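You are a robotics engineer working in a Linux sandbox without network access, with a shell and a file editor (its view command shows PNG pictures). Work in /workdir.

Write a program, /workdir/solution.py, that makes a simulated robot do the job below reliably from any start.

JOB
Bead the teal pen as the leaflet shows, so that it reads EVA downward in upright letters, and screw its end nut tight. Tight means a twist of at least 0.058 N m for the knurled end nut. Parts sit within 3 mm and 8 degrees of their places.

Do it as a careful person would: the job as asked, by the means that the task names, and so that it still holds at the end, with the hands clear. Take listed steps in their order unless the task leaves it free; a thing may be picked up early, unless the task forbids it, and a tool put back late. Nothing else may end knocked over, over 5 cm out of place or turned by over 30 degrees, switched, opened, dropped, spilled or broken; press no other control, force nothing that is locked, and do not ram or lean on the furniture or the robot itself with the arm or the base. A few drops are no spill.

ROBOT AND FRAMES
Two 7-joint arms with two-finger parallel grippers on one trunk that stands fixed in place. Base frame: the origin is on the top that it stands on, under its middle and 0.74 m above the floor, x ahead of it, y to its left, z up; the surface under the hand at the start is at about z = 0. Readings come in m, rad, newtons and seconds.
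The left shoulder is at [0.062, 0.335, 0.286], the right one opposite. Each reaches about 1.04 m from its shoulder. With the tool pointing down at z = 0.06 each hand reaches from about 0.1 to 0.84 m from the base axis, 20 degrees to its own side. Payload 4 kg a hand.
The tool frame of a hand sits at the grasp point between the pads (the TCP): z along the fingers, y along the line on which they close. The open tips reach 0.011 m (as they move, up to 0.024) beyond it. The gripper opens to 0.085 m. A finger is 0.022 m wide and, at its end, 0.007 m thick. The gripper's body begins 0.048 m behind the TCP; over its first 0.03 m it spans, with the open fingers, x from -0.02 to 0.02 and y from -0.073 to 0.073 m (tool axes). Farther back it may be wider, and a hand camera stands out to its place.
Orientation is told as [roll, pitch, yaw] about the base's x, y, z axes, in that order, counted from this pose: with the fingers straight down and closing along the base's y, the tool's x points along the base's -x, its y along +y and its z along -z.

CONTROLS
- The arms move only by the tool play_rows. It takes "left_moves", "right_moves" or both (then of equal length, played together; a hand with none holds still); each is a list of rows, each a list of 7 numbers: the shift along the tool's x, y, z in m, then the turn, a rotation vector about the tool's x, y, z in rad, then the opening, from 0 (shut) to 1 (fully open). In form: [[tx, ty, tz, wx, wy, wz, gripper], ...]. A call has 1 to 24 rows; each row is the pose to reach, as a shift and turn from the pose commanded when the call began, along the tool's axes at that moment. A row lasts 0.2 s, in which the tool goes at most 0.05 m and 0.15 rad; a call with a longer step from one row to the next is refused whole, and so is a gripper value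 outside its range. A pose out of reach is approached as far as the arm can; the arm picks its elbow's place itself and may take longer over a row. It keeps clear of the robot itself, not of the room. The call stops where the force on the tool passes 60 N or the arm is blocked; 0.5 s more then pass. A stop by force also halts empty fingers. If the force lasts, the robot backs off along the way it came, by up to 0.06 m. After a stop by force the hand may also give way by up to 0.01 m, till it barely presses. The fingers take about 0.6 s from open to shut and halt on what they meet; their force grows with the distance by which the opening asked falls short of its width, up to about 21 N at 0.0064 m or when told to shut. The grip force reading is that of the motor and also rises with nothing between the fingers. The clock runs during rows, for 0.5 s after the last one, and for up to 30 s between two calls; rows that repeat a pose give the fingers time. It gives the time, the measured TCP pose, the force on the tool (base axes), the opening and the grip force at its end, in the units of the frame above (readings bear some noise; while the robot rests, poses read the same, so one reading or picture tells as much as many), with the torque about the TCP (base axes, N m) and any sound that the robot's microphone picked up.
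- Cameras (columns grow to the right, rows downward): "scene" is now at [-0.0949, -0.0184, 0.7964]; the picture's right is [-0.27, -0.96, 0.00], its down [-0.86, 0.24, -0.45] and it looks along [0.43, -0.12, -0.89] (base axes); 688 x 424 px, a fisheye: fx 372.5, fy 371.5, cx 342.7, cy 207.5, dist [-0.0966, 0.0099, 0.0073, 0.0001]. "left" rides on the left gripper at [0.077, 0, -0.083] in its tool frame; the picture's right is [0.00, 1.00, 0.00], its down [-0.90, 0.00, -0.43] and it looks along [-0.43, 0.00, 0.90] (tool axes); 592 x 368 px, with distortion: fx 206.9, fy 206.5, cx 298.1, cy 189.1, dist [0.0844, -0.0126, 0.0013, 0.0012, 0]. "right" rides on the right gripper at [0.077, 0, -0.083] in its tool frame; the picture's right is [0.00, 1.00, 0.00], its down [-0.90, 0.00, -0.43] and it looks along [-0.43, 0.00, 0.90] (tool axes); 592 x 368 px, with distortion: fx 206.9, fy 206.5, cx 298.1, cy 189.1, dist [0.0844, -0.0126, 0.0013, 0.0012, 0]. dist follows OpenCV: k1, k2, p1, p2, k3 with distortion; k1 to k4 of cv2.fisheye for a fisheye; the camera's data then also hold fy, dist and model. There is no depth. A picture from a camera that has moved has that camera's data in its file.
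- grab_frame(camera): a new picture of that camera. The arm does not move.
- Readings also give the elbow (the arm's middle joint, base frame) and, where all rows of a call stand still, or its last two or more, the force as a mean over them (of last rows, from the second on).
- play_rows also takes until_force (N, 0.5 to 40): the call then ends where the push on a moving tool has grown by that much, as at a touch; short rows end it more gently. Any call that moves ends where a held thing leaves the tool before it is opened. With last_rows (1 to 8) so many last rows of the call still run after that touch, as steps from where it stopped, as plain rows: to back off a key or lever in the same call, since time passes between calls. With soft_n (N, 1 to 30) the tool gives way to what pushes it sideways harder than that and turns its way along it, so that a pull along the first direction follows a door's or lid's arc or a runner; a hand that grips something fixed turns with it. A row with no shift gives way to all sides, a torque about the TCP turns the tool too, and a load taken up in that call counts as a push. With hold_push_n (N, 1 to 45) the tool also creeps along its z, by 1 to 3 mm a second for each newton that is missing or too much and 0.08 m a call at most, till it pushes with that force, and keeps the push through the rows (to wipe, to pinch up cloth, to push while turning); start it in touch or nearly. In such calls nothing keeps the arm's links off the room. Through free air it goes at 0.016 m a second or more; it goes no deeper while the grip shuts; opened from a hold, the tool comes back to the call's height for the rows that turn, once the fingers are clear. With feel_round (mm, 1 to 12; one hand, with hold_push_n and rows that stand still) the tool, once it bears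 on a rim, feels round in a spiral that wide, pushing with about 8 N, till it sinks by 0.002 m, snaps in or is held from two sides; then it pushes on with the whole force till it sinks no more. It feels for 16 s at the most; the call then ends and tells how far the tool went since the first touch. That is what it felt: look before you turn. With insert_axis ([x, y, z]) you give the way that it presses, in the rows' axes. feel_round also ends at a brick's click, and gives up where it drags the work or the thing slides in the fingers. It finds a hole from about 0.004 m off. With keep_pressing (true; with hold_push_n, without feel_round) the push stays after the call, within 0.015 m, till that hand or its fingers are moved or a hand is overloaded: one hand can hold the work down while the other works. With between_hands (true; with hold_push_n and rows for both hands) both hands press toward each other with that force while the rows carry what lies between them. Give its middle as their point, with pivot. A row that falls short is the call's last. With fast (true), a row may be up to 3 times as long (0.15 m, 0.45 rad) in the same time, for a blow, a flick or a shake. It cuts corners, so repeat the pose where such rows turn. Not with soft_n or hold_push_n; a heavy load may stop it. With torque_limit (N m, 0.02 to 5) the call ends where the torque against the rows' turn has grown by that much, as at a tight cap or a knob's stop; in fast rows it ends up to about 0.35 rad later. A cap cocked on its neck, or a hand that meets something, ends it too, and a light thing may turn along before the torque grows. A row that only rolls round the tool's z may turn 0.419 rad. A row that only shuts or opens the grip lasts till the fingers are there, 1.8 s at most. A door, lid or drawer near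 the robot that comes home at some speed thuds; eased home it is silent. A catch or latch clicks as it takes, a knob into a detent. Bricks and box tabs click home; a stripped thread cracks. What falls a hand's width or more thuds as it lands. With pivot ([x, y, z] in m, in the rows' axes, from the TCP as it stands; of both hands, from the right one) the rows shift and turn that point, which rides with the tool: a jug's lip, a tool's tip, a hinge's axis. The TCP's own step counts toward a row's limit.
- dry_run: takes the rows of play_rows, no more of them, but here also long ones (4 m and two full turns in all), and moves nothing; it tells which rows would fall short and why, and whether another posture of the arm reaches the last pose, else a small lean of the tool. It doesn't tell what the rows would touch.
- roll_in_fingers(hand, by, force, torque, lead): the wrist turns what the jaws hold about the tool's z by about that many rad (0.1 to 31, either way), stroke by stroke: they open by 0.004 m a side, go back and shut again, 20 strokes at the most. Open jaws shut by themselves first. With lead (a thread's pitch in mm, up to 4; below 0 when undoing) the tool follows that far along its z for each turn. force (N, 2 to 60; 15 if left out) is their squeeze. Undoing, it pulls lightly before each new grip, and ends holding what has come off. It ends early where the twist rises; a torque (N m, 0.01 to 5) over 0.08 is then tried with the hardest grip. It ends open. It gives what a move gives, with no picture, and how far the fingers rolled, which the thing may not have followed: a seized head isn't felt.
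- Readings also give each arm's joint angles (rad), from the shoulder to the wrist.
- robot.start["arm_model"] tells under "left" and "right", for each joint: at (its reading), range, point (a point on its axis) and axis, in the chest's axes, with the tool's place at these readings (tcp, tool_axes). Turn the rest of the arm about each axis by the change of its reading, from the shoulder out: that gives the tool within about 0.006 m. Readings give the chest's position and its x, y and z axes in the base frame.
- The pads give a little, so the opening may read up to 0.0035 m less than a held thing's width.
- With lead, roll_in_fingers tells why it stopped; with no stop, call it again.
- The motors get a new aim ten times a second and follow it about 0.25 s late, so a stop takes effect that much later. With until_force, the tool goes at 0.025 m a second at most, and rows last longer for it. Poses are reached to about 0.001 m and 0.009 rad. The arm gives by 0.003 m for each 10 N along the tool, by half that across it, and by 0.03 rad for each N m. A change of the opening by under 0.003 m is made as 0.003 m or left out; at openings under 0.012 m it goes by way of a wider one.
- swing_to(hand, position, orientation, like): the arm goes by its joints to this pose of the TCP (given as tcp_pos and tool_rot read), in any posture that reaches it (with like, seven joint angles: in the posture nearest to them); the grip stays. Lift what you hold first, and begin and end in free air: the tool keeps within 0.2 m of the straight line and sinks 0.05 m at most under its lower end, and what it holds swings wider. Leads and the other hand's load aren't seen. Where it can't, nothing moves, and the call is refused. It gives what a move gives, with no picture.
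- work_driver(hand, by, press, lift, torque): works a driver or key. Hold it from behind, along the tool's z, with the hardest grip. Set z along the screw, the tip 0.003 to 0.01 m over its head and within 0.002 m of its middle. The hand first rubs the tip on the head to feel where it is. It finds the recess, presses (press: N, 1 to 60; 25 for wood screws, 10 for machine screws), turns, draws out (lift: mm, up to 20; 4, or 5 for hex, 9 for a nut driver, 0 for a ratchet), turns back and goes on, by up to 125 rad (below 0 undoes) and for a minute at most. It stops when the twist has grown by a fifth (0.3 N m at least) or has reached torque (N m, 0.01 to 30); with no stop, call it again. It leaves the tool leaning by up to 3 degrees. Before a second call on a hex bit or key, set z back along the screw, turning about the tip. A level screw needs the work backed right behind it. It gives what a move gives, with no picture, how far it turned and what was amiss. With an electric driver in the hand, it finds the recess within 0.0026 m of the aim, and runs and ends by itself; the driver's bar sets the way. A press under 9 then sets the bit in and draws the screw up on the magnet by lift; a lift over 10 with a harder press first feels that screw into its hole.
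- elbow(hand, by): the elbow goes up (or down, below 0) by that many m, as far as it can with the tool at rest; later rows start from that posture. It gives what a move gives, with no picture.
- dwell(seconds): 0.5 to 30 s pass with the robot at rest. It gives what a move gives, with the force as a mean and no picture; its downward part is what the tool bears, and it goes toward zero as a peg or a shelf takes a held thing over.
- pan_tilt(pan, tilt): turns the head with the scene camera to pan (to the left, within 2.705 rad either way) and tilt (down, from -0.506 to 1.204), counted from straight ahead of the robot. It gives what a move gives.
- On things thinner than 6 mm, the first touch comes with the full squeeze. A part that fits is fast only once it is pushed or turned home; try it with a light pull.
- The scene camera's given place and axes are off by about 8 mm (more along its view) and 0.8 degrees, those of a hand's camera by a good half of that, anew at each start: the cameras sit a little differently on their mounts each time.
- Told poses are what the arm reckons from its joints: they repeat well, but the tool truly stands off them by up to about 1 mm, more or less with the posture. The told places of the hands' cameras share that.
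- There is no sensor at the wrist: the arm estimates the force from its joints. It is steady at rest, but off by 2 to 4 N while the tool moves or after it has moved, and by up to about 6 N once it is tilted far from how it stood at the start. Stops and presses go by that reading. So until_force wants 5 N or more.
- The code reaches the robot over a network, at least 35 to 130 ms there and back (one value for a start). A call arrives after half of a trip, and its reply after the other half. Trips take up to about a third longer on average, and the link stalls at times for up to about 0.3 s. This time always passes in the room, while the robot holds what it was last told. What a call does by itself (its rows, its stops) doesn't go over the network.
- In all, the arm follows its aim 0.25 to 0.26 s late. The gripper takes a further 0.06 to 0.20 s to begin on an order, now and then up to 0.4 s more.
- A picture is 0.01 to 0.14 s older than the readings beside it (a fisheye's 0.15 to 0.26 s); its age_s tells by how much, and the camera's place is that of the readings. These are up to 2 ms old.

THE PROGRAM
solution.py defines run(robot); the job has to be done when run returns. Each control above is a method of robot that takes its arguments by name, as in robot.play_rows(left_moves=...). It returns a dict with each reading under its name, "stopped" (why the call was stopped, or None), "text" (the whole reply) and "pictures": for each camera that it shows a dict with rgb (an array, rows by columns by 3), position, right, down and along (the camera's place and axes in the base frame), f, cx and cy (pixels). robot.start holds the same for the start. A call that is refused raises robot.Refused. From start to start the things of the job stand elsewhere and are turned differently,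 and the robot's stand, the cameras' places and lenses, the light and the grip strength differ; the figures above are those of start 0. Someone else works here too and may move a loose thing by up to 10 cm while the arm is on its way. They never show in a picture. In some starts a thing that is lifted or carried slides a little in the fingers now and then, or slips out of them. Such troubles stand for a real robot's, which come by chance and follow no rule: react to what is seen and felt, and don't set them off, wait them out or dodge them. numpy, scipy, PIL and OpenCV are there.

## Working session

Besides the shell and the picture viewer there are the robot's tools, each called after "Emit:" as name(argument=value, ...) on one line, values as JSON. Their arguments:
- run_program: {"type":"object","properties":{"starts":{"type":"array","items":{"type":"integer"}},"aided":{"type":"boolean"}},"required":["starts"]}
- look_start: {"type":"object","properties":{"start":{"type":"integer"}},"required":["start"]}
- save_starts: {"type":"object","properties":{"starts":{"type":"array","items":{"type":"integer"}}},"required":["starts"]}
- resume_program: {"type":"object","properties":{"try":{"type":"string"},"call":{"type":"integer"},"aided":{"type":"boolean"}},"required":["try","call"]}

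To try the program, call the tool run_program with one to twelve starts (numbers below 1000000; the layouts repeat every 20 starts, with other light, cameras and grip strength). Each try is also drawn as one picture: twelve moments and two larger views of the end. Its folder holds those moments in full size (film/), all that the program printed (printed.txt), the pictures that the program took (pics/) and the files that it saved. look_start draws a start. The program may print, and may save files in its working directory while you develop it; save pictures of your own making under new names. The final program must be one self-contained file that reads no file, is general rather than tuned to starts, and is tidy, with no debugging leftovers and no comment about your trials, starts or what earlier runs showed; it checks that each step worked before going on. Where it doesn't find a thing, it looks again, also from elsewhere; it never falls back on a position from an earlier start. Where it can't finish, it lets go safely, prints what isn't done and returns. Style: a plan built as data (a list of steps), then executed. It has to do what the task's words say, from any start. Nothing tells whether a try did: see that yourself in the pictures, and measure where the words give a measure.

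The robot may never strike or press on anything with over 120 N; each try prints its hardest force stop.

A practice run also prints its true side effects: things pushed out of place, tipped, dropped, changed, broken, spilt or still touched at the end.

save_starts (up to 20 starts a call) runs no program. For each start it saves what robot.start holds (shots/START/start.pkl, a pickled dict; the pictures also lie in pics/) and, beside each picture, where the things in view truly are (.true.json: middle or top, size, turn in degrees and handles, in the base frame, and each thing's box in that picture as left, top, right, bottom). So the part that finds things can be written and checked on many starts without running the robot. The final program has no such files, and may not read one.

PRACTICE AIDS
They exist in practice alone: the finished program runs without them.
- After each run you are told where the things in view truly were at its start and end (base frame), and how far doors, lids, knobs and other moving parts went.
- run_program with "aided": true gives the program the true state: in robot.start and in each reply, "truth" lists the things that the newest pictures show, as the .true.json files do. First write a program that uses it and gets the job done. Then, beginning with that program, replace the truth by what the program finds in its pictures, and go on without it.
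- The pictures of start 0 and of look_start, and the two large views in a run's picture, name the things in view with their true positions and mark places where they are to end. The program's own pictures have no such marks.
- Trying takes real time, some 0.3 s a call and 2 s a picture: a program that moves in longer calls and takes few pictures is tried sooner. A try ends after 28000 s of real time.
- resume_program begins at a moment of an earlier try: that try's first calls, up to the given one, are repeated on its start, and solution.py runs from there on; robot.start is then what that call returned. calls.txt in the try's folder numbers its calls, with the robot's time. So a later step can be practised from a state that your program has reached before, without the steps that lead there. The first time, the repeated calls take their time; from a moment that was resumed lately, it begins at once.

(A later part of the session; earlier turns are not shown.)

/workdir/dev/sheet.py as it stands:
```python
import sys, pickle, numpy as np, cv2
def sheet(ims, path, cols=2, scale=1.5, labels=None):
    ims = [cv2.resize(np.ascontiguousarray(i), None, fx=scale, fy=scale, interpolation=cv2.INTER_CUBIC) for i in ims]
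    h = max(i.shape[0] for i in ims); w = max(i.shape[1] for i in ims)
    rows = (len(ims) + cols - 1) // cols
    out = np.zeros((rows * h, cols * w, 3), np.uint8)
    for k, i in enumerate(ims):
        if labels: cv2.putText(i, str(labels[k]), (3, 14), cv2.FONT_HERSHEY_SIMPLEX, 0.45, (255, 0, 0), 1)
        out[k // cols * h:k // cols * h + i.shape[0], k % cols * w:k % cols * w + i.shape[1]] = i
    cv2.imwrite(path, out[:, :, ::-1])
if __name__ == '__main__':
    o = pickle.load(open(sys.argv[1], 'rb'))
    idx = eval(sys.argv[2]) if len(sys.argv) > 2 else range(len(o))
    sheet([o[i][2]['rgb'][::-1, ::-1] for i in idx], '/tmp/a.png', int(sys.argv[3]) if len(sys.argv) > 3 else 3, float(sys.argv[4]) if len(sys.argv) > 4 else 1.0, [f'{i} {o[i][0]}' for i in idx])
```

```bash
cd /workdir; cat src/g_job.py
```

```text
# ------------------------------------------------------------------- the job

CARRY_Z = 0.225
HOVER_Z = ROD_TOP + 0.002
LEFT_PARK = np.array([0.32, 0.52, 0.33])
LEFT_YAW, LEFT_TILT = QUARTER, np.radians(83)
BARREL_Z = 0.078
SQUEEZE_OUT = 0.0007
PITCH = 0.0007
TIGHT = 0.058

# Poses of the right hand that show the board: x and y from the pen, height, yaw.
SURVEY_POSES = [(0.02, 0.10, 0.23, 0.0), (0.0, -0.10, 0.23, -1.6), (-0.02, 0.0, 0.23, -3.1), (0.02, -0.10, 0.23, 0.0)]
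SEARCH_POSES = [(0.02, 0.0, 0.27, 0.0), (-0.02, 0.0, 0.25, -3.1), (0.0, -0.16, 0.23, -0.4), (0.0, 0.16, 0.23, 0.1),
                (-0.08, 0.0, 0.25, 0.0)]
BLOCK_POSES = [(0.36, -0.02, 0.28), (0.30, -0.15, 0.30), (0.30, 0.12, 0.30), (0.40, 0.0, 0.34)]

# Offsets at which to feel for the rod when the first aim lands on its end.
FEEL_ROUND = [np.zeros(3)] + list(ring(0.0016, 0, 6)[[0, 3, 1, 4, 2, 5]])

Held = namedtuple('Held', 'name offset grasp pick_z')


class Job:
    def __init__(self, robot):
        self.robot = robot
        self.left, self.right = Arm(robot, 'left'), Arm(robot, 'right')
        self.board = None
        self.loose = list(PARTS)
        self.parts = {}
        self.clutter = []
        self.held = None
        self.rod = None
        self.midline = 0.0
        self.barrel_held = False

    # -- looking

    def look_from(self, x, y, z, yaw):
        self.right.rise(CARRY_Z - 0.012)
        self.right.move(self.board.to_base([x, y, z]), self.board.yaw + yaw, 0.0)
        return self.right.look()

    def park_left(self):
        self.left.move(LEFT_PARK, LEFT_YAW, 0.0)

    def survey(self):
        """Find the board and the parts, and learn how the right camera sits on its mount."""
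        right = self.right
        right.mount = np.zeros(6)
        for place in BLOCK_POSES:
            right.move(place, 0.0, 0.0)
            views = [right.look()]
            block = find_block(views[0])
            if block:
                break
        else:
            raise Setback('the pen in its block was not found')
        self.board = Board(block.centre, wrap(yaw_of(block.axes), np.pi))
        views += [self.look_from(*pose) for pose in SURVEY_POSES]
        blocks = [fit_upright(view, BLOCK, block.centre, 0.02) for view in views]
        sightings = [('block', view, view.project(fit.centre), fit.centre[2]) for view, fit in zip(views, blocks)]
        calibrate(sightings)
        self.place_board(blocks, sightings)
        found, _ = identify(views, self.board, self.loose, {})
        for name, group in found.items():
            fits = [(seen.view, seen.fits[PARTS[name].shape.name]) for seen in group]
            sightings += [(name, view, view.project(fit.centre), fit.centre[2]) for view, fit in fits]
        right.mount, scatter = calibrate(sightings)
        log('mount', right.mount * 1000, 'scatter', scatter * 1000, [(n[:2], len(g)) for n, g in found.items()])  #D
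        if scatter > 0.0006:
            raise Setback('the pictures of the board do not agree')
        self.place_board(blocks, sightings)
        self.take_stock(views)

    def place_board(self, blocks, sightings):
        centres = [view.on_plane(pixel, z * UP) for mark, view, pixel, z in sightings if mark == 'block']
        self.board = Board(np.median(centres, 0), np.median([wrap(yaw_of(fit.axes), np.pi) for fit in blocks]))
        self.rod = at_height(self.board.centre, ROD_TOP)

    def follow_board(self, view):
        """Keep up with the board if it was moved."""
        fit = fit_upright(view, BLOCK, self.board.centre, 0.006)
        log('block', fit.score, (fit.centre - self.board.centre)[:2] * 1000)  #D
        if fit.score < 1.45:
            fit = find_block(view)
        if fit and apart(fit.centre, self.board.centre) > 0.004:
            self.board.place(fit.centre, wrap(yaw_of(fit.axes), np.pi))
            self.rod = at_height(fit.centre, ROD_TOP)

    def take_stock(self, views):
        """Note where the loose parts lie; gives the names of those that the views show."""
        found, places = identify(views, self.board, self.loose, self.parts)
        for name, group in found.items():
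            self.parts[name] = max((seen.fits[PARTS[name].shape.name] for seen in group), key=lambda fit: fit.score)
        self.clutter = places
        log('stock', ' '.join(f'{n[:2]}{min(s.costs[n] for s in g):.0f}' for n, g in found.items()), len(places))  #D
        return found.keys()

    def others(self, name):
        """Places of all that lies on the felt besides this part."""
        places = [self.parts[other].centre for other in self.loose if other != name and other in self.parts]
        known = places + [self.parts[name].centre]
        return places + [place for place in self.clutter if all(apart(place, other) > 0.01 for other in known)]

    def locate(self, name):
        for pose in SEARCH_POSES:
            view = self.look_from(*pose)
            self.follow_board(view)
            if name in self.take_stock([view]):
                return self.parts[name]
        raise Setback(f'the {name} was not found')

    def look_closely(self, name):
        """Fit the part again from where the hand is; it has to be where it was last seen."""
        part, before = PARTS[name], self.parts[name]
        view = self.right.look()
        fit = fit_upright(view, part.shape, before.centre, 0.005)
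        misfit = colour_misfit(part, *colour_of(view, part.shape, fit, hidden_pixels(view, self.board)))
        turned = abs(wrap(yaw_of(fit.axes) - yaw_of(before.axes), QUARTER))
        log('close', fit.score, 'misfit', misfit, 'moved', (fit.centre - before.centre)[:2] * 1000, np.degrees(turned))  #D
        if fit.score < 1.6 or misfit > 14 or apart(fit.centre, before.centre) > 0.0045:
            raise Setback(f'the {name} is no longer where it was seen')
        self.parts[name] = fit
        return view, fit

    # -- picking up and setting down

    def pick(self, name):
        right, shape = self.right, PARTS[name].shape
        fit = self.locate(name)
        room = Room(self.board, self.others(name))
        grasp = choose_grasp(room, shape, fit)
        log('grasp', name, np.array(grasp), fit.centre)  #D
        right.opening = grasp.opening
        place = grasp_place(fit.centre, grasp)
        right.move(at_height(place, CARRY_Z), grasp.yaw, grasp.tilt)
        right.move(place + 0.035 * UP, grasp.yaw, grasp.tilt, step=0.03)
        for _ in range(3):
            _, closer = self.look_closely(name)
            if shape.period:
                grasp = grasp._replace(yaw=grasp.yaw + wrap(yaw_of(closer.axes) - yaw_of(fit.axes), QUARTER))
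            fit, place = closer, grasp_place(closer.centre, grasp)
            if room.clearance(place, grasp) < 0.0005:
                raise Setback(f'there is no room for the fingers beside the {name}')
            right.move(place + 0.02 * UP, grasp.yaw, grasp.tilt, step=0.01)
            if right.touch(place):
                raise Setback(f'the fingers met something on the way to the {name}')
            view, closer = self.look_closely(name)
            offset = (closer.centre - view.tool_place) @ view.tool_axes
            error = offset - (fit.centre - place) @ hand_axes(grasp.yaw, grasp.tilt)
            log('at', error * 1000)  #D
            if np.abs(error[:2]).max() < 0.002:
                break
            right.move(place + 0.025 * UP)
        else:
            raise Setback(f'the fingers did not get round the {name}')
        right.grip(0.0)
        log('shut', right.width, right.read('force'))  #D
        if not shape.width - 0.004 < right.width < shape.width + 0.007:
            right.grip(grasp.opening)
            raise Setback(f'the fingers missed the {name}')
        square = grasp.square and abs(right.width - shape.width) < 0.0012
        self.held = Held(name, offset * [1, 0, 1], grasp._replace(square=square), right.place[2])
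        right.rise(CARRY_Z)

    def set_down(self):
        """Put the held part on a free spot of the felt."""
        right, (name, offset, grasp, pick_z) = self.right, self.held
        others = self.others(name)
        room, spot = Room(self.board, others), free_spot(self.board, others, right.aim)

        def place(yaw):
            return at_height(spot - hand_axes(yaw, grasp.tilt) @ offset, pick_z)

        yaw = max(np.arange(*YAW_RANGE, 0.2), key=lambda yaw: -0.001 * abs(yaw - right.yaw) + min(
            room.clearance(place(yaw), grasp._replace(yaw=yaw)), 0.015))
        log('set down', spot, yaw)  #D
        right.rise(CARRY_Z)
        right.move(at_height(place(yaw), CARRY_Z), yaw, grasp.tilt)
        right.move(place(yaw) + 0.02 * UP, step=0.03)
        right.touch(place(yaw) - 0.001 * UP, step=0.002)
        right.grip(grasp.opening)
        self.held = None
        self.parts[name] = self.parts[name]._replace(centre=at_height(spot, self.parts[name].centre[2]))
        right.rise(CARRY_Z)

    def fetch(self, name):
        """Take a part squarely; one that lies in a tight spot is moved to a free one first."""
        for _ in range(3):
            self.pick(name)
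            if self.held.grasp.square:
                return
            self.set_down()
        raise Setback(f'the {name} could not be taken squarely')

    def held_offset(self, view):
        """Where the held part's middle is in the tool frame; it must not have slid."""
        name, offset = self.held[:2]
        shape = PARTS[name].shape
        if self.right.width < shape.width - 0.004:
            raise Setback(f'the {name} slipped out of the fingers')
        fit = fit_shape(view, shape._replace(holed=4 * shape.holed), view.tool_place + view.tool_axes @ offset, 0.003,
                        [view.tool_axes @ FINGERS_DOWN], normal=view.tool_axes[:, 0], free_turn=False)
        seen = (fit.centre - view.tool_place) @ view.tool_axes
        log('held', fit.score, (seen - offset) * 1000, self.right.width)  #D
        if fit.score < 1.6 or abs(seen[2] - offset[2] - SQUEEZE_OUT) > 0.0018:
            raise Setback(f'the {name} slid in the fingers')
        if shape.holed:
            self.midline = np.clip(seen[1], -0.001, 0.001)
        return np.array([offset[0], self.midline, seen[2]])

    # -- threading

    def measure_rod(self, side=0.06):
        """Find the rod's tip from both sides; the pen sits loosely and leans anew after each touch."""
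        board = self.board
        views = [self.look_from(0, y, CARRY_Z - 0.01, 0) for y in (-side, side)]
        self.follow_board(views[1])
        bare = ROD_TOP - board.stack_top
        if bare > 0.01:
            tip, score = find_rod(views, board, self.rod, min(0.02, bare - 0.015))
        else:
            fits = [fit_upright(view, BEAD, self.rod, 0.005, board.stack_top - BEAD.half) for view in views]
            tip, score = at_height(np.mean([fit.centre for fit in fits], 0), ROD_TOP), min(fit.score for fit in fits)
        log('rod', score, (tip - board.centre)[:2] * 1000)  #D
        if score < 1.4:
            raise Setback('the rod was not found')
        self.rod = tip
        self.slack = self.right.place - views[1].tool_place + views[1].tool_axes @ (self.held.offset - self.held_offset(views[1]))

    def hover(self, target, yaw):
        """Bring the held part's hole over a point. Small moves stick, so each aim starts from higher up."""
        right, half = self.right, PARTS[self.held.name].shape.half
        goal = at_height(target, HOVER_Z + half)
        place = goal - hand_axes(yaw) @ self.held.offset + self.slack
        for gain in (1.0, 0.7, 0.6, 0.6):
            right.move(place + 0.012 * UP, yaw, 0.0, share=0)
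            right.move(place, step=0.004, share=0)
            view = right.look()
            error = view.tool_place + view.tool_axes @ self.held_offset(view) - goal
            log('hover', error * 1000)  #D
            if np.hypot(*error[:2]) < 0.0005:
                break
            place = place - gain * error
        return right.place[2] - error[2] - HOVER_Z

    def onto_rod(self, yaw, depth):
        """Lower the held part until the rod is `depth` into it; gives the TCP's height over its foot."""
        right = self.right
        for side in (0.06, 0.045):
            self.measure_rod(side)
            for offset in FEEL_ROUND:
                height = self.hover(self.rod + offset, yaw)
                right.touch(right.aim - 0.012 * UP, step=0.002)
                sunk = ROD_TOP - (right.place[2] - height)
                log('sunk', sunk * 1000, bool(right.reply['stopped']), right.read('force'))  #D
                if sunk > depth:
                    return height
                right.move(right.aim + 0.012 * UP)
        raise Setback(f'the {self.held.name} did not go onto the rod')

    def on_pen(self, name):
        """Whether this part sits on top of the stack."""
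        part = PARTS[name]
        for y in (0.06, -0.06):
            view = self.look_from(0, y, CARRY_Z - 0.01, 0)
            fit = fit_upright(view, part.shape, self.rod, 0.005, self.board.stack_top + part.shape.half)
            colour, weight = colour_of(view, part.shape, fit, np.zeros(view.rgb.shape[:2], bool))
            log('on pen', fit.score, (fit.centre - self.rod)[:2] * 1000, np.degrees(wrap(yaw_of(fit.axes), QUARTER)), colour, colour_misfit(part, colour, weight))  #D
            if fit.score > 1.6 and apart(fit.centre, self.rod) < 0.0035:
                return True
        return False

    def thread(self, name):
        right, board, shape = self.right, self.board, PARTS[name].shape
        self.fetch(name)
        height = self.onto_rod(board.yaw, 0.007)
        right.touch(at_height(right.aim, max(board.stack_top + height - 0.002, ROD_TOP - 0.046)), step=0.005)
        log('seat', (right.place[2] - height - board.stack_top) * 1000, bool(right.reply['stopped']), right.read('force'))  #D
        right.grip(shape.width + 0.018)
        self.held = None
        right.rise(CARRY_Z - 0.01)
        if not self.on_pen(name):
            raise Setback(f'the {name} is not on the pen')
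        board.stack_top += 2 * shape.half
        self.loose.remove(name)

    # -- the nut

    def hold_barrel(self):
        """Take the barrel from the side, so that the pen cannot spin."""
        left, board = self.left, self.board
        if self.barrel_held:
            return
        yaw = board.yaw + LEFT_YAW
        left.opening = 0.04
        left.move(board.to_base([0, 0.2, 0.2]), yaw, LEFT_TILT)
        left.move(board.to_base([0, 0.06, BARREL_Z + 0.007]), step=0.025)
        log('left', left.read('joint angles'), left.read('elbow'))  #D
        if left.touch(board.to_base([0, 0.002, BARREL_Z])):
            raise Setback('the left hand met something on the way to the barrel')
        log('left', left.place - board.centre, left.read('force'), left.read('wrist_torque'))  #D
        self.barrel_held = True
        left.grip(0.0, soft_n=3)
        log('left', left.place - board.centre, left.read('force'), left.read('wrist_torque'), left.width)  #D
        left.look()  #D
        if abs(left.width - 0.0115) > 0.003:
            raise Setback('the left hand missed the barrel')

    def release_barrel(self):
        left = self.left
        if left.aim[2] < 0.15:
            left.grip(0.04)
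            left.move(self.board.to_base([0, 0.06, BARREL_Z + 0.007]), step=0.015)
            left.move(self.board.to_base([0, 0.2, 0.2]), step=0.025)
        self.barrel_held = False
        self.park_left()

    def roll(self, angle, step=0.4, **guards):
        """Turn the right hand about its own axis, clockwise as seen from above."""
        turns = np.linspace(0, angle, int(np.ceil(abs(angle) / step)) + 1)[1:]
        return self.right.play([np.array([0, 0, 0, 0, 0, a]) for a in turns], -angle, **guards)

    def start_nut(self):
        right = self.right
        self.fetch('end nut')
        self.hold_barrel()
        self.onto_rod(self.board.yaw, 0.0012)
        self.nut_turn = 0.0
        for _ in range(2):
            stopped = self.roll(2.4, 0.2, hold_push_n=5)
            log('turn', right.place, right.read('force'), right.read('joint angles')[6], stopped)  #D
        self.left.look()  #D
        start = right.aim
        caught = right.travel(start + 0.004 * UP, step=0.001, share=0, until_force=5)
        log('pull', caught, right.place - start, right.read('force'))  #D
        if not caught:
            raise Setback('the nut did not catch the thread')
        right.move(start)
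        right.grip(NUT.width + 0.012)
        self.held = None
        self.loose.remove('end nut')

    def spin_nut(self):
        right = self.right
        for _ in range(4):
            right.opening = NUT.width + 0.012
            self.roll(right.read('joint angles')[6] - 2.6)
            right.grip(0.0)
            stopped = self.roll(5.2, 0.3, torque_limit=0.06)
            log('stroke', right.place, right.read('force'), right.read('joint angles')[6], right.reply['left_wrist_torque'], stopped)  #D
            right.grip(NUT.width + 0.012)
            right.move(right.aim - 0.0006 * UP)
            if stopped:
                break
        self.left.look()  #D

    def tighten_nut(self):
        right = self.right
        for _ in range(5):
            right.reply = self.robot.roll_in_fingers(hand='right', by=10, force=15, torque=0.075, lead=PITCH * 1000)
            log('roll', right.place, right.reply['left_wrist_torque'], right.reply['stopped'], right.reply.get('fingers rolled'), right.read('joint angles')[6])  #D
            if right.reply['stopped']:
                break
        right.follow(0, 1)
        self.left.look()  #D
        right.grip(NUT.width + 0.012)
        self.roll(-0.5); self.roll(0.1)  #D
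        log('open', self.robot.dwell(seconds=1)['left_wrist_torque'])  #D
        right.grip(0.0)  #D
        for _ in range(5):  #D
            log('snug', self.robot.dwell(seconds=1)['left_wrist_torque'], right.yaw)  #D
            self.roll(0.04)  #D
        right.grip(NUT.width + 0.012)
        log('open', self.robot.dwell(seconds=1)['left_wrist_torque'])  #D

    def clear_hands(self):
        if self.held:
            if self.right.width > 0.006:
                self.right.rise(CARRY_Z)
                self.release_barrel()
                self.set_down()
            self.held = None
        self.right.grip(0.035)
        self.right.rise(CARRY_Z)
        if self.left.aim[2] < 0.25:
            self.release_barrel()


PLAN = [
    ('move the left hand aside', Job.park_left, ()),
    ('find the pen and the parts', Job.survey, ()),
    ('thread the A', Job.thread, ('yellow A cube',)),
    ('thread the V', Job.thread, ('pink V cube',)),
    ('thread the E', Job.thread, ('white E cube',)),
    ('thread the focal bead', Job.thread, ('purple bead',)),
    ('start the end nut', Job.start_nut, ()),
    ('run the nut down', Job.spin_nut, ()),
    ('tighten the nut', Job.tighten_nut, ()),
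    ('take the hands clear', Job.clear_hands, ()),
]
TRIES = 4


def run(robot):
    job = Job(robot)
    for index, (what, step, arguments) in enumerate(PLAN):
        for _ in range(TRIES):
            try:
                step(job, *arguments)
                break
            except (Setback, robot.Refused) as setback:
                print(f'{what}: {setback}')
                try:
                    job.clear_hands()
                except (Setback, robot.Refused) as setback:
                    print(f'clearing the hands: {setback}')
        else:
            print('Not done:', ', '.join(entry[0] for entry in PLAN[index:]))
            return
    print('Done.')
```

```bash
cd /workdir; cat src/e_arm.py src/f_grasp.py
```

```text
# ---------------------------------------------------------------------- arms

FINGERS_DOWN = np.diag([-1.0, 1.0, -1.0])


def hand_axes(yaw, tilt=0.0):
    """Tool axes; a positive tilt, about the closing line, raises the camera."""
    return about_z(yaw) @ turn([0, tilt, 0]) @ FINGERS_DOWN


class Arm:
    """One arm. Rows count from the commanded pose, so that is tracked as `aim` and `aim_axes`."""

    def __init__(self, robot, side):
        self.robot, self.side = robot, side
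        self.reply = robot.start
        self.opening = FULL_OPENING
        self.mount = np.zeros(6)
        self.yaw = 0.0
        self.follow(0.0, 1.0)

    def read(self, key):
        return np.array(self.reply[f'{self.side}_{key}'], float)

    @property
    def place(self):
        return self.read('tcp_pos')

    @property
    def axes(self):
        return Rotation.from_euler('xyz', self.read('tool_rot')).as_matrix() @ FINGERS_DOWN

    @property
    def width(self):
        return float(self.read('grip_width'))

    def follow(self, turned, share):
        """Draw the tracked aim toward the readings by this share; `turned` tells yaw's whole turns."""
        if share == 1:
            self.aim, self.aim_axes = self.place, self.axes
        else:
            self.aim = self.aim + share * (self.place - self.aim)
            self.aim_axes = self.aim_axes @ turn(share * turn_vector(self.aim_axes.T @ self.axes))
        x, y, z = self.aim_axes.T
        self.yaw += turned + wrap(np.arctan2(-y[0], y[1]) - self.yaw - turned)
        self.tilt = np.arctan2(x[2], -z[2])

    def play(self, rows, turned=0.0, share=0.25, **guards):
        """Play rows of shift and turn at the present opening; gives why they were stopped, if so."""
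        moves = [[*map(float, row), min(self.opening / FULL_OPENING, 1.0)] for row in rows]
        self.reply = self.robot.play_rows(**{f'{self.side}_moves': moves}, **guards)
        self.aim = self.aim + self.aim_axes @ rows[-1][:3]
        self.aim_axes = self.aim_axes @ turn(rows[-1][3:])
        stopped = self.reply['stopped'] and self.reply['stopped'].split(';')[0].split(': ')[-1]
        yielded = stopped or guards.keys() & {'hold_push_n', 'soft_n'}
        self.follow(turned / 2, 1 if yielded or np.linalg.norm(self.aim - self.place) > 0.004 else share)
        return stopped

    def path(self, place, yaw, tilt, step, turn_step=0.135):
        count = int(np.ceil(max(np.linalg.norm(place - self.aim) / step,
                                np.hypot(yaw - self.yaw, tilt - self.tilt) / turn_step, 1)))
        return np.linspace([*self.aim, self.yaw, self.tilt], [*place, yaw, tilt], count + 1)[1:]

    def rows(self, poses):
        return [np.r_[(pose[:3] - self.aim) @ self.aim_axes, turn_vector(self.aim_axes.T @ hand_axes(*pose[3:]))]
                for pose in poses]

    def travel(self, place, yaw=None, tilt=None, step=0.04, **options):
        """Go straight to a pose; gives why the arm was stopped on the way, if so."""
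        yaw, tilt = self.yaw if yaw is None else yaw, self.tilt if tilt is None else tilt
        poses = self.path(np.asarray(place, float), yaw, tilt, step)
        for part in np.array_split(poses, np.ceil(len(poses) / 22)):
            stopped = self.play(self.rows(part), part[-1][3] - self.yaw, **options)
            if stopped:
                return stopped
            off = np.linalg.norm(turn_vector(self.axes.T @ hand_axes(*part[-1][3:])))
            if np.linalg.norm(self.place - part[-1][:3]) > 0.008 or off > 0.08:
                raise Setback(f'the {self.side} arm fell short of a pose')
        return None

    def move(self, *pose, **options):
        """Travel through free air."""
        stopped = self.travel(*pose, **options)
        if stopped:
            raise Setback(f'the {self.side} arm was stopped: {stopped}')

    def touch(self, place, step=0.004):
        """Go slowly toward a place; True if something was met on the way."""
        return bool(self.travel(place, step=step, share=0, until_force=7))

    def rise(self, z):
        if self.aim[2] < z - 0.002:
            self.move(at_height(self.aim, z))

    def grip(self, opening, **options):
        self.opening = opening
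        return self.play([np.zeros(6)] * 4, share=0, **options)

    def look(self):
        picture = self.robot.grab_frame(camera=self.side)['pictures'][self.side]
        return View(picture, self.width, self.mount)


# ------------------------------------------------------------ choosing grasps

YAW_RANGE = (-4.85, 0.1)
TIP_CLEARANCE = 0.0025

# `shift` sets the pads off along the tool's x; a `square` grasp is fit for threading.
Grasp = namedtuple('Grasp', 'yaw tilt shift opening square')


def grasp_place(centre, grasp):
    """The TCP that puts the pads round this point with their tips just clear of the felt."""
    axes = hand_axes(grasp.yaw, grasp.tilt)
    middle = centre + grasp.shift * axes[:, 0]
    tip_z = FELT_Z + TIP_CLEARANCE + 0.009 * abs(np.sin(grasp.tilt))
    return middle + ((middle[2] - tip_z) / np.cos(grasp.tilt) - TIP) * axes[:, 2]


class Room:
    """What the hand has to keep clear of, as balls, and the leaflet that leans behind the board."""

    def __init__(self, board, others):
        self.board = board
        wall = np.vstack([np.linspace(a * BLOCK_HALF, b * BLOCK_HALF, 14) for a, b in
                          [((1, 1, 0), (1, -1, 0)), ((1, -1, 0), (-1, -1, 0)),
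                           ((-1, -1, 0), (-1, 1, 0)), ((-1, 1, 0), (1, 1, 0))]])
        balls = [(*board.to_base(p + z * UP), 0) for p in wall for z in FELT_Z + BLOCK.half * np.array([0.4, 1.2, 2])]
        for z in np.arange(ROD_TOP, 0.05, -0.004):
            loaded = z < board.stack_top and board.stack_top > COLLAR_TOP
            radius = 0.011 if loaded else COLLAR_RADIUS if z < COLLAR_TOP else ROD_RADIUS
            balls.append((*at_height(board.centre, z), radius + 0.003))
        balls += [(*at_height(place, FELT_Z + CUBE.half), 0.011) for place in others]
        self.balls = np.array(balls)
        self.hands = {}

    def clearance(self, place, grasp):
        if grasp.opening not in self.hands:
            solids = hand_solids(grasp.opening)
            self.hands[grasp.opening] = np.vstack(solids), [ConvexHull(s).equations for s in solids]
        corners, pieces = self.hands[grasp.opening]
        axes = hand_axes(grasp.yaw, grasp.tilt)
        balls = (self.balls[:, :3] - place) @ axes
        gaps = [((balls @ faces[:, :3].T + faces[:, 3]).max(1) - self.balls[:, 3]).min() for faces in pieces]
        corners = place + corners @ axes.T
        x, _, z = self.board.to_local(corners).T
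        leaflet = 0.9 * (FELT_HALF[0] + 0.012 + 0.48 * z - x).min()
        trunk = np.hypot(*corners[:, :2].T).min() - 0.11
        return min(*gaps, leaflet, trunk)


def choose_grasp(room, shape, fit):
    """The best way to take a part: square from above if there is room, else leaning or askew."""
    first = yaw_of(fit.axes) % np.radians(15) if shape.period else 0.0
    rated = []
    for yaw in np.arange(first - 2 * np.pi, YAW_RANGE[1], np.radians(15)):
        askew = abs(wrap(yaw - yaw_of(fit.axes), QUARTER)) if shape.period else 0.0
        width = shape.width + 0.005 * np.sin(2 * askew)
        for tilt, shift, slack in product((0, 0.2, -0.2, 0.4, -0.4), (0, 0.004, -0.004), (0.018, 0.009)):
            if yaw < YAW_RANGE[0]:
                break
            grasp = Grasp(yaw, tilt, shift, round(width + slack, 3), askew < 0.01 and not tilt and not shift)
            gap = room.clearance(grasp_place(fit.centre, grasp), grasp)
            if gap > 0.0015:
                cost = ((600 * max(0.008 - gap, 0)) ** 2 + (slack < 0.01) + 0.4 * abs(yaw + 0.5)
                        + 5 * (not grasp.square) + 4 * abs(tilt) + 200 * abs(shift) + 6 * askew)
                rated.append((cost, grasp))
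    if not rated:
        raise Setback('there is no room for the fingers')
    return min(rated)[1]


def free_spot(board, others, near):
    """A place on the felt with room all round, close to `near`."""
    spots = [board.to_base([x, y, 0]) for x in np.arange(-0.06, 0.061, 0.02) for y in np.arange(-0.26, 0.261, 0.02)]
    return min((spot for spot in spots if apart(spot, board.centre) > 0.11),
               key=lambda spot: apart(spot, near) - 10 * min([0.06] + [apart(spot, other) for other in others]))
```

```bash
cd /workdir; cat src/b_vision.py src/c_hand.py
```

```text
# -------------------------------------------------------------------- camera

CAMERA_PLACE = np.array([0.0766, 0, -0.0825])
CAMERA_AXES = Rotation.from_matrix([[0, -0.9026, -0.4305], [1, 0, 0], [0, -0.4305, 0.9026]]).as_matrix()


class View:
    """A picture from a hand camera, with the pose of that hand."""

    def __init__(self, picture, opening, mount):
        self.rgb = picture['rgb'].astype(np.float32)
        self.opening = opening
        self.lens = np.array([[picture['f'], 0, picture['cx']], [0, picture['fy'], picture['cy']], [0, 0, 1]])
        self.dist = np.array(picture['dist'], float)
        axes = np.column_stack([picture[key] for key in ('right', 'down', 'along')])
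        self.told_axes = Rotation.from_matrix(axes).as_matrix()
        self.told_place = np.array(picture['position'], float)
        self.tool_axes = self.told_axes @ CAMERA_AXES.T
        self.tool_place = self.told_place - self.tool_axes @ CAMERA_PLACE
        self.set_mount(mount)

    def set_mount(self, mount):
        """The mount is the camera's shift and turn from its told pose."""
        self.place = self.told_place + self.told_axes @ mount[:3]
        self.axes = self.told_axes @ turn(mount[3:])

    def project(self, points):
        c = (points - self.place) @ self.axes
        depth = np.maximum(c[..., 2], 1e-4)
        x, y = c[..., 0] / depth, c[..., 1] / depth
        k1, k2, p1, p2, k3 = self.dist
        r2 = np.minimum(x * x + y * y, 4.0)
        gain = 1 + r2 * (k1 + r2 * (k2 + r2 * k3))
        u = x * gain + 2 * p1 * x * y + p2 * (r2 + 2 * x * x)
        v = y * gain + p1 * (r2 + 2 * y * y) + 2 * p2 * x * y
        return np.stack([u, v], -1) * np.diag(self.lens)[:2] + self.lens[:2, 2]

    def ray(self, pixel):
        x, y = cv2.undistortPointsIter(np.reshape(pixel, (1, 1, 2)).astype(float), self.lens, self.dist,
                                       None, None, (3, 30, 1e-9)).ravel()
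        return unit(self.axes @ [x, y, 1])

    def on_plane(self, pixel, point, normal=UP):
        ray = self.ray(pixel)
        return self.place + ray * ((point - self.place) @ normal) / (ray @ normal)

    def sample(self, points, image=None):
        """The picture's values at a grid of points; NaN outside of it."""
        uv = self.project(points).astype(np.float32)
        return cv2.remap(self.rgb if image is None else image, uv[..., 0], uv[..., 1], cv2.INTER_LINEAR,
                         borderValue=(np.nan,) * 3)

    def covered(self, solids):
        """Mask of the pixels that show any of these convex solids."""
        mask = np.zeros(self.rgb.shape[:2], np.uint8)
        for points in solids:
            uv = np.clip(self.project(points[(points - self.place) @ self.axes[:, 2] > 0.005]), -2000, 2000)
            if len(uv) > 2:
                cv2.fillConvexPoly(mask, cv2.convexHull(np.round(uv * 8).astype(np.int32)), 1, shift=3)
        return mask > 0


def calibrate(sightings):
    """The mount under which sightings (landmark, view, pixel, height) from several poses agree."""
    marks = np.array([s[0] for s in sightings])
    views = {id(s[1]): s[1] for s in sightings}.values()
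    spread = np.array([0.004] * 3 + [0.008] * 3)

    def misfit(x):
        for view in views:
            view.set_mount(x * spread)
        places = np.array([view.on_plane(pixel, z * UP)[:2] for _, view, pixel, z in sightings])
        for mark in set(marks):
            places[marks == mark] -= places[marks == mark].mean(0)
        return np.r_[places.ravel() / 0.0003, x / 2]

    best = least_squares(misfit, np.zeros(6), loss='soft_l1', diff_step=None)
    return best.x * spread, 0.0003 * np.median(np.abs(misfit(best.x)[:-6]))


# ----------------------------------------------------------- fitting outlines

def outline(uv, count):
    """Evenly spaced points on the convex hull of these pixels, and their outward normals."""
    hull = cv2.convexHull(uv.astype(np.float32))[:, 0].astype(float)
    hull = np.vstack([hull, hull[:1]])
    along = np.r_[0, np.cumsum(np.hypot(*np.diff(hull, axis=0).T))]
    steps = along[np.argmin(hull[:, 1] + 1e-3 * hull[:, 0])] + np.arange(count) * along[-1] / count

    def at(t):
        return np.column_stack([np.interp(t % along[-1], along, hull[:, i]) for i in (0, 1)])

    edge = at(steps + 0.5) - at(steps - 0.5)
    return at(steps), np.column_stack([edge[:, 1], -edge[:, 0]]) / np.hypot(*edge.T)[:, None]


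class Edges:
    """Gradients of brightness and colour round a pixel, relative to the local brightness."""
    ZOOM = 3

    def __init__(self, view, pixel, reach, brightness=0.5):
        reach = int(min(reach, 150))
        self.corner = np.round(pixel) - reach
        patch = cv2.getRectSubPix(view.rgb, (2 * reach + 1,) * 2, tuple(np.round(pixel)))
        patch = cv2.resize(patch, None, fx=self.ZOOM, fy=self.ZOOM, interpolation=cv2.INTER_CUBIC)
        patch = cv2.GaussianBlur(patch, (0, 0), 0.5 * self.ZOOM)
        tint = np.median(patch.reshape(-1, 3), 0) + 1
        patch *= tint.mean() / tint
        grey = patch.mean(2, keepdims=True)
        values = np.dstack([brightness * grey, patch - grey])
        level = (cv2.GaussianBlur(grey, (0, 0), 3 * self.ZOOM)[..., None] + 15) * 0.02 / self.ZOOM
        self.gradients = [np.gradient(values, axis=axis) / level for axis in (1, 0)]

    def across(self, uv, normals):
        q = ((uv - self.corner + 0.5) * self.ZOOM - 0.5).astype(np.float32).reshape(-1, len(normals), 2)
        du, dv = (cv2.remap(g, q[..., 0], q[..., 1], cv2.INTER_LINEAR) for g in self.gradients)
        return du * normals[:, :1] + dv * normals[:, 1:]

    def strength(self, uv, normals):
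        return np.log1p(np.linalg.norm(self.across(uv, normals), axis=-1)).mean(1)


def outline_score(view, edges, shape, centre, axes, shifts=np.zeros((1, 2))):
    """How well the picture's edges follow the shape in this pose, for each shift in pixels."""
    uv, normals = outline(view.project(centre + shape.points @ axes.T), 48)
    score = edges.strength(uv + shifts[:, None], normals)
    if shape.holed:
        uv, normals = outline(view.project(centre + ring(HOLE_RADIUS, shape.half, 12) @ axes.T), 12)
        score += shape.holed * np.log1p(np.maximum(edges.across(uv + shifts[:, None], normals)[..., 0], 0)).mean(1)
    return score


def polish(cost, size):
    """Minimum of the cost near zero; its arguments count in about pixels."""
    simplex = np.vstack([np.zeros(size), 0.5 * np.eye(size)]) - 0.12
    best = minimize(cost, np.zeros(size), method='Nelder-Mead',
                    options=dict(initial_simplex=simplex, xatol=0.03, fatol=1e-3, maxfev=40 * size))
    return best.x, best.fun


Fit = namedtuple('Fit', 'centre axes score')


def fit_shape(view, shape, centre, reach, poses, normal=UP, free_turn=True):
    """Slide the shape in the plane through `centre`, in each of the poses, onto the picture's edges."""
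    pixel = view.project(centre)
    scale = np.linalg.norm(view.project(centre + 0.001 * view.axes[:, 0]) - pixel) / 0.001
    size = np.abs(view.project(centre + shape.points) - pixel).max()
    edges = Edges(view, pixel, 1.4 * size + reach * scale + 4)
    steps = np.linspace(-reach * scale, reach * scale, int(min(reach * scale / 0.35 + 2, 41)))
    shifts = np.stack(np.meshgrid(steps, steps), -1).reshape(-1, 2)
    scores = np.array([outline_score(view, edges, shape, centre, axes, shifts) for axes in poses])
    i, j = np.unravel_index(scores.argmax(), scores.shape)
    centre = view.on_plane(pixel + shifts[j], centre, normal)
    plane = np.linalg.svd(normal[None])[2][1:] / scale

    def pose(x):
        return centre + x[:2] @ plane, turn(normal * x[2:].sum() * 0.001 / shape.half) @ poses[i]

    x, cost = polish(lambda x: -outline_score(view, edges, shape, *pose(x))[0], 3 if free_turn else 2)
    return Fit(*pose(x), -cost)


def fit_upright(view, shape, place, reach, z=None):
    """Fit a shape that stands on the felt, or with its middle at height z, near this place."""
    centre = at_height(place, FELT_Z + shape.half if z is None else z)
    poses = [about_z(a) for a in np.arange(0, shape.period + 1e-6, 0.001 / shape.half)]
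    return fit_shape(view, shape, centre, reach, poses, free_turn=shape.period > 0)


def yaw_of(axes):
    return float(np.arctan2(axes[1, 0], axes[0, 0]))


# ----------------------------------------------------- the gripper as solids

TIP = 0.024
FULL_OPENING = 0.085


def hand_solids(opening):
    """Convex pieces of the gripper in its tool frame: pads and finger links, then body and camera."""
    gap = opening / 2
    tip = TIP - 0.013 * np.clip((opening - 0.03) / 0.055, 0, 1) ** 2

    def piece(*levels):
        return np.vstack([box_corners([-x, inner, z], [x, outer, z]) for z, x, inner, outer in levels])

    finger = [piece((tip, 0.011, gap, gap + 0.007), (tip - 0.006, 0.011, gap, gap + 0.013),
                    (tip - 0.038, 0.011, gap, gap + 0.013)),
              piece((tip - 0.036, 0.016, gap, gap + 0.014), (tip - 0.043, 0.018, gap, gap + 0.032),
                    (-0.066, 0.02, 0.005, max(0.067, gap + 0.031)), (-0.09, 0.02, 0.005, 0.062))]
    body = [piece((-0.048, 0.02, -0.02, 0.02), (-0.078, 0.02, -0.03, 0.03)),
            np.vstack([ring(0.025, -0.07, 12), ring(0.04, -0.08, 12), ring(0.047, -0.12, 12), ring(0.05, -0.22, 12)]),
            box_corners([0.04, -0.028, -0.14], [0.102, 0.028, -0.07])]
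    return finger + [solid * [1, -1, 1] for solid in finger] + body
```

```bash
cd /workdir; cat src/d_find.py src/z_dev.py dev/rec.py build.py
```

```text
# ------------------------------------------------------------ finding things

class Board:
    """The felt board, with the block that holds the pen in its middle."""

    def __init__(self, centre, yaw):
        self.stack_top = COLLAR_TOP
        self.place(centre, yaw)

    def place(self, centre, yaw):
        self.centre, self.yaw, self.axes = at_height(centre, 0), yaw, about_z(yaw)

    def to_base(self, local):
        return self.centre + np.asarray(local, float) @ self.axes.T

    def to_local(self, points):
        return (points - self.centre) @ self.axes

    def solids(self, margin):
        """The block, the pen with what is on it, and the rod."""
        def column(radius, low, high):
            return self.to_base(np.vstack([ring(radius + margin, z, 12) for z in np.linspace(low, high + margin, 8)]))

        block = np.sign(BLOCK.points) * (BLOCK_HALF + margin) + (FELT_Z + BLOCK.half) * UP
        stack = COLLAR_RADIUS if self.stack_top <= COLLAR_TOP else 0.011
        return [self.to_base(block), column(COLLAR_RADIUS, FELT_Z, COLLAR_TOP),
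                column(stack, COLLAR_TOP, self.stack_top), column(ROD_RADIUS, COLLAR_TOP, ROD_TOP)]


def find_block(view):
    """Fit the block where a patch of its size is redder than its surroundings; None if there is none."""
    x, y = np.meshgrid(np.arange(0.1, 0.56, 0.002), np.arange(-0.45, 0.45, 0.002), indexing='ij')
    rgb = view.sample(np.dstack([x, y, np.full_like(x, FELT_Z + 2 * BLOCK.half)])) + 10
    red = np.log(rgb[..., 0] / rgb[..., 1])
    beside = cv2.blur(np.nan_to_num(red, nan=1), (15, 15))
    around = np.sort([np.roll(beside, step, axis) for axis in (0, 1) for step in (-30, 30)], 0)[2]
    contrast = cv2.blur(np.nan_to_num(red, nan=-1), (25, 21)) - around
    contrast[:30] = contrast[-30:] = 0
    best = np.unravel_index(contrast.argmax(), contrast.shape)
    fit = fit_upright(view, BLOCK, (x[best], y[best]), 0.025)
    return fit if contrast[best] > 0.12 and fit.score > 1.45 else None


def hidden_pixels(view, board):
    """Pixels that show the robot's own fingers, the block or the pen."""
    fingers = [view.tool_place + solid * [1.15, 1, 1] @ view.tool_axes.T
               for solid in hand_solids(view.opening)[:5]]
    own = cv2.dilate(view.covered(fingers).astype(np.uint8), np.ones((7, 7), np.uint8)) > 0
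    return own | view.covered(board.solids(0.002))


def colour_of(view, shape, fit, hidden):
    """Redness, yellowness and brightness of a fitted part against the felt round it, and their weight."""
    body = shape.points @ fit.axes.T
    inside = view.covered([fit.centre + 0.9 * body]) & ~hidden
    around = view.covered([fit.centre + 3 * body]) & ~view.covered([fit.centre + 1.5 * body]) & ~hidden
    if inside.sum() < 10 or around.sum() < 10:
        return np.zeros(3), 0.0
    felt = np.median(view.rgb[around], 0) + 8
    pixels = view.rgb[inside]
    ratio = np.log((pixels + 8) / felt)
    light = ratio.mean(1)
    weight = (np.clip((252 - pixels.max(1)) / 12, 0, 1) * (light > np.percentile(light, 20))) + 0.01
    tint = np.average(ratio[:, :2] - ratio[:, 1:], 0, weight)
    return np.r_[tint, np.percentile(light, 70)], float(weight.mean())


def blobs(view, board, hidden):
    """Places on the felt where something stands out by colour or brightness, strongest first."""
    x, y = np.meshgrid(*(np.arange(-half, half, 0.001) for half in FELT_HALF + 0.01), indexing='ij')
    grid = board.to_base(np.dstack([x, y, np.full_like(x, FELT_Z + CUBE.half)]))
    behind = board.to_local(view.place + (grid - view.place) * (view.place[2] - FELT_Z - 0.002)
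                            / (view.place[2] - grid[..., 2:]))
    rgb = view.sample(grid, np.where(hidden[..., None], np.nan, view.rgb).astype(np.float32))
    seen = np.isfinite(rgb).all(2) & (np.abs(behind[..., :2]) < FELT_HALF - 0.003).all(2)
    if seen.sum() < 1000:
        return []
    nearest = distance_transform_edt(~cv2.erode(seen.astype(np.uint8), np.ones((9, 9))).astype(bool),
                                     return_distances=False, return_indices=True)
    rgb = np.nan_to_num(rgb)
    felt = cv2.medianBlur(cv2.blur(rgb[tuple(nearest)], (3, 3)).astype(np.uint8), 51).astype(np.float32)
    ratio = np.log((cv2.GaussianBlur(rgb, (0, 0), 1) + 8) / (felt + 8))
    colour = np.hypot(ratio[..., 0] - ratio[..., 1], ratio[..., 1] - ratio[..., 2]) / 0.25
    bright = ratio.mean(2) / np.clip(0.8 * np.log(263 / (felt.mean(2) + 8)), 0.1, 0.45)
    seen = cv2.erode(seen.astype(np.uint8), np.ones((3, 3))) > 0
    strength = cv2.GaussianBlur(np.minimum(np.maximum(colour, bright), 1.3) * seen, (0, 0), 4)
    peaks = (strength >= cv2.dilate(strength, np.ones((17, 17)))) & (strength > 0.4)
    return list(grid[peaks][np.argsort(-strength[peaks])][:12])


def colour_misfit(part, colour, weight):
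    """Squared distance of a colour from the part's; glare (a low weight) may have paled it."""
    tint = part.colour[:2]
    share = np.clip(colour[:2] @ tint / (tint @ tint), 0.3 + 0.5 * weight, 1.2)
    return (min(np.sum((colour[:2] - share * tint) ** 2) / 0.05 ** 2, 25)
            + min((colour[2] - part.colour[2]) ** 2 / 0.17 ** 2, 6))


Sighting = namedtuple('Sighting', 'view place fits costs weight')


def sight(view, place, hidden):
    """Fit every kind of part at this place and rate how well each one matches."""
    fits = {shape.name: fit_upright(view, shape, place, 0.007) for shape in (CUBE, BEAD, NUT)}
    colours = {shape.name: colour_of(view, shape, fits[shape.name], hidden) for shape in (CUBE, BEAD, NUT)}
    kind = max(fits, key=lambda k: fits[k].score)
    if fits[kind].score < 1.4 or not colours[kind][1]:
        return None
    costs = {name: colour_misfit(part, *colours[part.shape.name])
             + min((fits[kind].score - fits[part.shape.name].score) / 0.05, 6) for name, part in PARTS.items()}
    return Sighting(view, fits[kind].centre, fits, costs, colours[kind][1])


def identify(views, board, names, known):
    """Match the things that lie on the felt with these names.

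    Gives the sightings of each name that was found, and the places of all that was seen.
    """
    groups = []
    for view in views:
        hidden = hidden_pixels(view, board)
        for seen in filter(None, (sight(view, place, hidden) for place in blobs(view, board, hidden))):
            group = next((g for g in groups if apart(g[0].place, seen.place) < 0.009), None)
            if group is None:
                groups.append([seen])
            elif group[-1].view is not view:
                group.append(seen)
    costs = np.full((len(names), len(groups) + len(names)), 12.0)
    for i, name in enumerate(names):
        for j, group in enumerate(groups):
            stayed = name in known and apart(known[name].centre, group[0].place) < 0.006
            costs[i, j] = (np.average([s.costs[name] for s in group], weights=[s.weight for s in group])
                           - 0.5 * (len(group) - 1) - 5 * stayed)
    found = {names[i]: groups[j] for i, j in zip(*linear_sum_assignment(costs)) if j < len(groups)}
    return found, [group[0].place for group in groups]


def find_rod(views, board, guess, length):
    """The tip of the rod and the score of its fit, from the top `length` of it in several views."""
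    guess, foot = at_height(guess, ROD_TOP), board.centre + (FELT_Z + BLOCK.half) * UP
    steps = np.arange(-0.0044, 0.0045, 0.0002)
    tips = guess + np.stack(np.meshgrid(steps, steps, [0.0]), -1).reshape(-1, 3)
    shares = np.linspace(0.001, length, 12) / (ROD_TOP - foot[2])
    axes = tips[:, None] + shares[:, None] * (foot - tips)[:, None]
    scores = np.zeros(len(tips))
    for view in views:
        edges = Edges(view, view.project(guess - length / 2 * UP), 45, brightness=1.0)
        side = unit(np.cross(guess - view.place, UP))
        along = unit(view.project(guess - 0.001 * UP) - view.project(guess))
        normals = np.tile([along[1], -along[0]], (len(shares), 1))
        for sign in (1, -1):
            scores += edges.strength(view.project(axes + sign * ROD_RADIUS * side), normals) / (2 * len(views))
    return tips[scores.argmax()], scores.max()


# ---- development wrapper
import pickle, traceback, time
_LOG = open('log.txt', 'w'); _REC = []; _STATE = {'n': 0, 't': 0, 'pic': -1}
def _fmt(a):
    if isinstance(a, (float, np.floating)): return f'{a:.4g}'
    if isinstance(a, (np.ndarray, list)) and len(a) and isinstance(a[0], (float, np.floating)): return '[' + ' '.join(f'{x:.4g}' if abs(x) < 1 and abs(a[0]) < 1 and max(map(abs, a)) < 0.7 else f'{x:.2f}' for x in np.round(a, 4)) + ']'
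    return str(a)
def log(*a):
    print(f"c{_STATE['n']} p{_STATE['pic']} t{_STATE['t']:.0f}", *map(_fmt, a), file=_LOG, flush=True)
class _Robot:
    def __init__(s, robot): s._r = robot; s.start = robot.start; s.Refused = robot.Refused
    def __getattr__(s, k):
        f = getattr(s._r, k)
        def call(**kw):
            _STATE['n'] += 1
            if _STATE['n'] > 1500: raise RuntimeError('budget')
            r = f(**kw)
            _STATE['t'] = r.get('time', _STATE['t'])
            if k == 'grab_frame': _STATE['pic'] += 1
            _REC.append((k, kw, r))
            if k not in ('grab_frame', 'dry_run'):
                extra = [x for x in r['text'].split('\n') if not x.startswith(('left_', 'right_', 'chest', 'head', 'time', 'left joints', 'right joints', 'stopped: the push'))]
                extra = [x[:110] for x in extra if 'changed by as much' not in x]
                if extra: log('   !', extra)
            return r
        return call
_run = run
def print(*a, _p=print, **k):
    _p(*a, **k)
    if 'file' not in k: log('>>>', *a)
def run(robot):
    t0 = time.time()
    try: _run(_Robot(robot))
    except Exception: print(traceback.format_exc()[-600:])
    finally:
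        log('real', time.time() - t0)
        pickle.dump((robot.start, _REC), open('rec.pkl', 'wb'))
import sys,pickle,glob,time; sys.path.insert(0,'/workdir/dev')
for f in sorted(glob.glob('/workdir/src/[a-g]*.py')): exec(open(f).read())
from sheet import sheet
np.set_printoptions(suppress=True,linewidth=200,precision=2)
def log(*a): pass
def load(run):
    """pictures as (View, last reading, truth dict, call no)"""
    start,rec=pickle.load(open(f'/workdir/runs/{run}/rec.pkl','rb'))
    import re
    m=re.findall(r'mount \[([^\]]*)\]',open(f'/workdir/runs/{run}/log.txt').read())
    mount=np.array(list(map(float,m[-1].split())))/1e3 if m else np.zeros(6)
    last=start; out=[]
    for i,(k,kw,r) in enumerate(rec):
        if k=='grab_frame':
            c=kw['camera']; T={t['name'].split()[0]:t for t in r.get('truth') or []}
            out.append((View(r['pictures'][c],last[c+'_grip_width'],mount if c=='right' else np.zeros(6)),last,T,i+1))
        elif 'time' in r: last=r
    return out,rec
def crop(v,p,r=24,z=6,hulls=()):
    uv=np.round(v.project(np.array(p,float)))
    im=cv2.resize(cv2.getRectSubPix(v.rgb,(2*r+1,)*2,tuple(uv)),None,fx=z,fy=z,interpolation=cv2.INTER_CUBIC).clip(0,255).astype(np.uint8)
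    for h,c in zip(hulls,[(0,255,255),(255,0,0),(0,255,0),(0,0,255)]*3):
        q=(v.project(h)-uv+r+0.5)*z-0.5
        cv2.polylines(im,[cv2.convexHull(np.round(q).astype(np.int32))],True,c,1)
    return im
import sys, glob, re
final = 'final' in sys.argv
text = ''.join(open(f).read() for f in sorted(glob.glob('src/*.py')) if not (final and 'z_dev' in f))
if final: text = ''.join(l for l in text.splitlines(True) if not l.rstrip().endswith('#D'))
open('solution.py', 'w').write(text)
compile(text, 'solution.py', 'exec'); print(len(text.splitlines()), 'lines')
```

```bash
cd /workdir; grep -n -E "turn|pull|left|sunk|hover|rod " runs/014_start53/log.txt | tail -40 | cut -c1-220; echo; tail -12 runs/014_start59/log.txt | cut -c1-200; echo; cat runs/014_start58/log.txt | cut -c1-200 | head -20
```

```text
11:c26 p9 t43 rod 1.906 [0.6 0.4]
14:c29 p10 t46 hover [-0.2683 -0.2166 -0.6132]
15:c30 p10 t48 sunk 10.21 False [2.00 -0.50 2.80]
34:c66 p19 t105 rod 1.853 [0.6 0.4]
37:c69 p20 t108 hover [0.2351 -0.3624 -0.0101]
38:c70 p20 t110 sunk 9.41 False [2.00 -2.30 1.50]
49:c89 p26 t134 rod 2.029 [2.20 -0.80]
52:c92 p27 t136 hover [0.36 -0.72 -0.49]
54:c95 p28 t139 hover [-0.3463 0.1167 0.2361]
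55:c96 p28 t141 sunk 10.16 False [0.90 -0.10 1.80]
66:c115 p34 t164 rod 1.938 [3.20 -0.60]
69:c118 p35 t167 hover [-0.2691 -0.3972 -0.523]
70:c119 p35 t169 sunk 10.32 False [1.10 -0.60 1.50]
80:c136 p39 t194 left [-0.72 1.83 -1.11 2.17 -0.98 0.09 3.03] [0.3611 0.6061 0.183]
81:c137 p39 t197 left [0.0004 0.0019 0.0783] [0.80 0.60 -0.90] [0 0 -0.3]
82:c138 p39 t199 left [0.001 0.0018 0.0786] [4.30 1.00 -0.10] [0.01 -0.06 -0.42] 0.0116
84:c143 p42 t203 rod 2.486 [-0.1509 -0.1613]
87:c146 p43 t207 hover [-0.38 0.87 0.39]
89:c149 p44 t209 hover [0.79 -0.51 -0.51]
91:c152 p45 t211 hover [-0.2565 -0.6098 0.5306]
93:c155 p46 t214 hover [0.0345 0.1014 0.0978]
94:c156 p46 t216 sunk 2.002 True [0.80 -1.20 1.70]
95:c157 p46 t220 turn [0.3649 -0.0695 0.1962] [1.40 -1.40 3.40] -0.068 None
96:c158 p46 t224 turn [0.3651 -0.0698 0.1959] [0.70 -1.40 6.10] -2.255 None
97:c160 p47 t226 pull None [-0.0005 0.0001 0.0009] [2.00 -1.80 -2.60]
99:c161 p47 t227    ! ['stopped in row 1 (right hand): the held thing left the tool; the commanded pose is now the measured one']
100:c161 p47 t227 >>> clearing the hands: the right arm was stopped: the held thing left the tool

c155 p46 t224 >>> start the end nut: the end nut is no longer where it was seen
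c159 p47 t229 block 1.74 [0.0166 -0.3765]
c159 p47 t229 stock gr0 bl0 2
c162 p48 t235 block 1.603 [0.2576 -0.2793]
c162 p48 t235 stock gr0 bl0 2
c164 p49 t240 block 1.694 [-0.4342 -0.6706]
c164 p49 t240 stock gr1 bl0 en2 3
c164 p49 t240 grasp end nut [-0.26 0.00 0.00 0.03 1.00] [0.4471 0.2248 0.0195]
c167 p50 t245 close 0.3371 misfit 25 moved [1.67 -4.40] 0
c167 p50 t245 >>> start the end nut: the end nut is no longer where it was seen
c169 p50 t248 >>> Not done: start the end nut, run the nut down, tighten the nut, take the hands clear
c169 p50 t248 real 528.1

c6 p1 t11    ! ['right hand out of reach, approached as far as the arm can: row 4 (row 4: joint 6, 7 at its end (1 is at the sh']
c6 p1 t11 >>> find the pen and the parts: the right arm fell short of a pose
c12 p3 t18    ! ['right hand out of reach, approached as far as the arm can: row 4 (row 4: joint 6, 7 at its end (1 is at the sh']
c12 p3 t18 >>> find the pen and the parts: the right arm fell short of a pose
c18 p5 t24    ! ['right hand out of reach, approached as far as the arm can: row 4 (row 4: joint 6, 7 at its end (1 is at the sh']
c18 p5 t24 >>> find the pen and the parts: the right arm fell short of a pose
c24 p7 t30    ! ['right hand out of reach, approached as far as the arm can: row 4 (row 4: joint 6, 7 at its end (1 is at the sh']
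c24 p7 t30 >>> find the pen and the parts: the right arm fell short of a pose
c25 p7 t32 >>> Not done: find the pen and the parts, thread the A, thread the V, thread the E, thread the focal bead, start the end nut, run the nut down, tighten the nut, take the hands clear
c25 p7 t32 real 39.39
```

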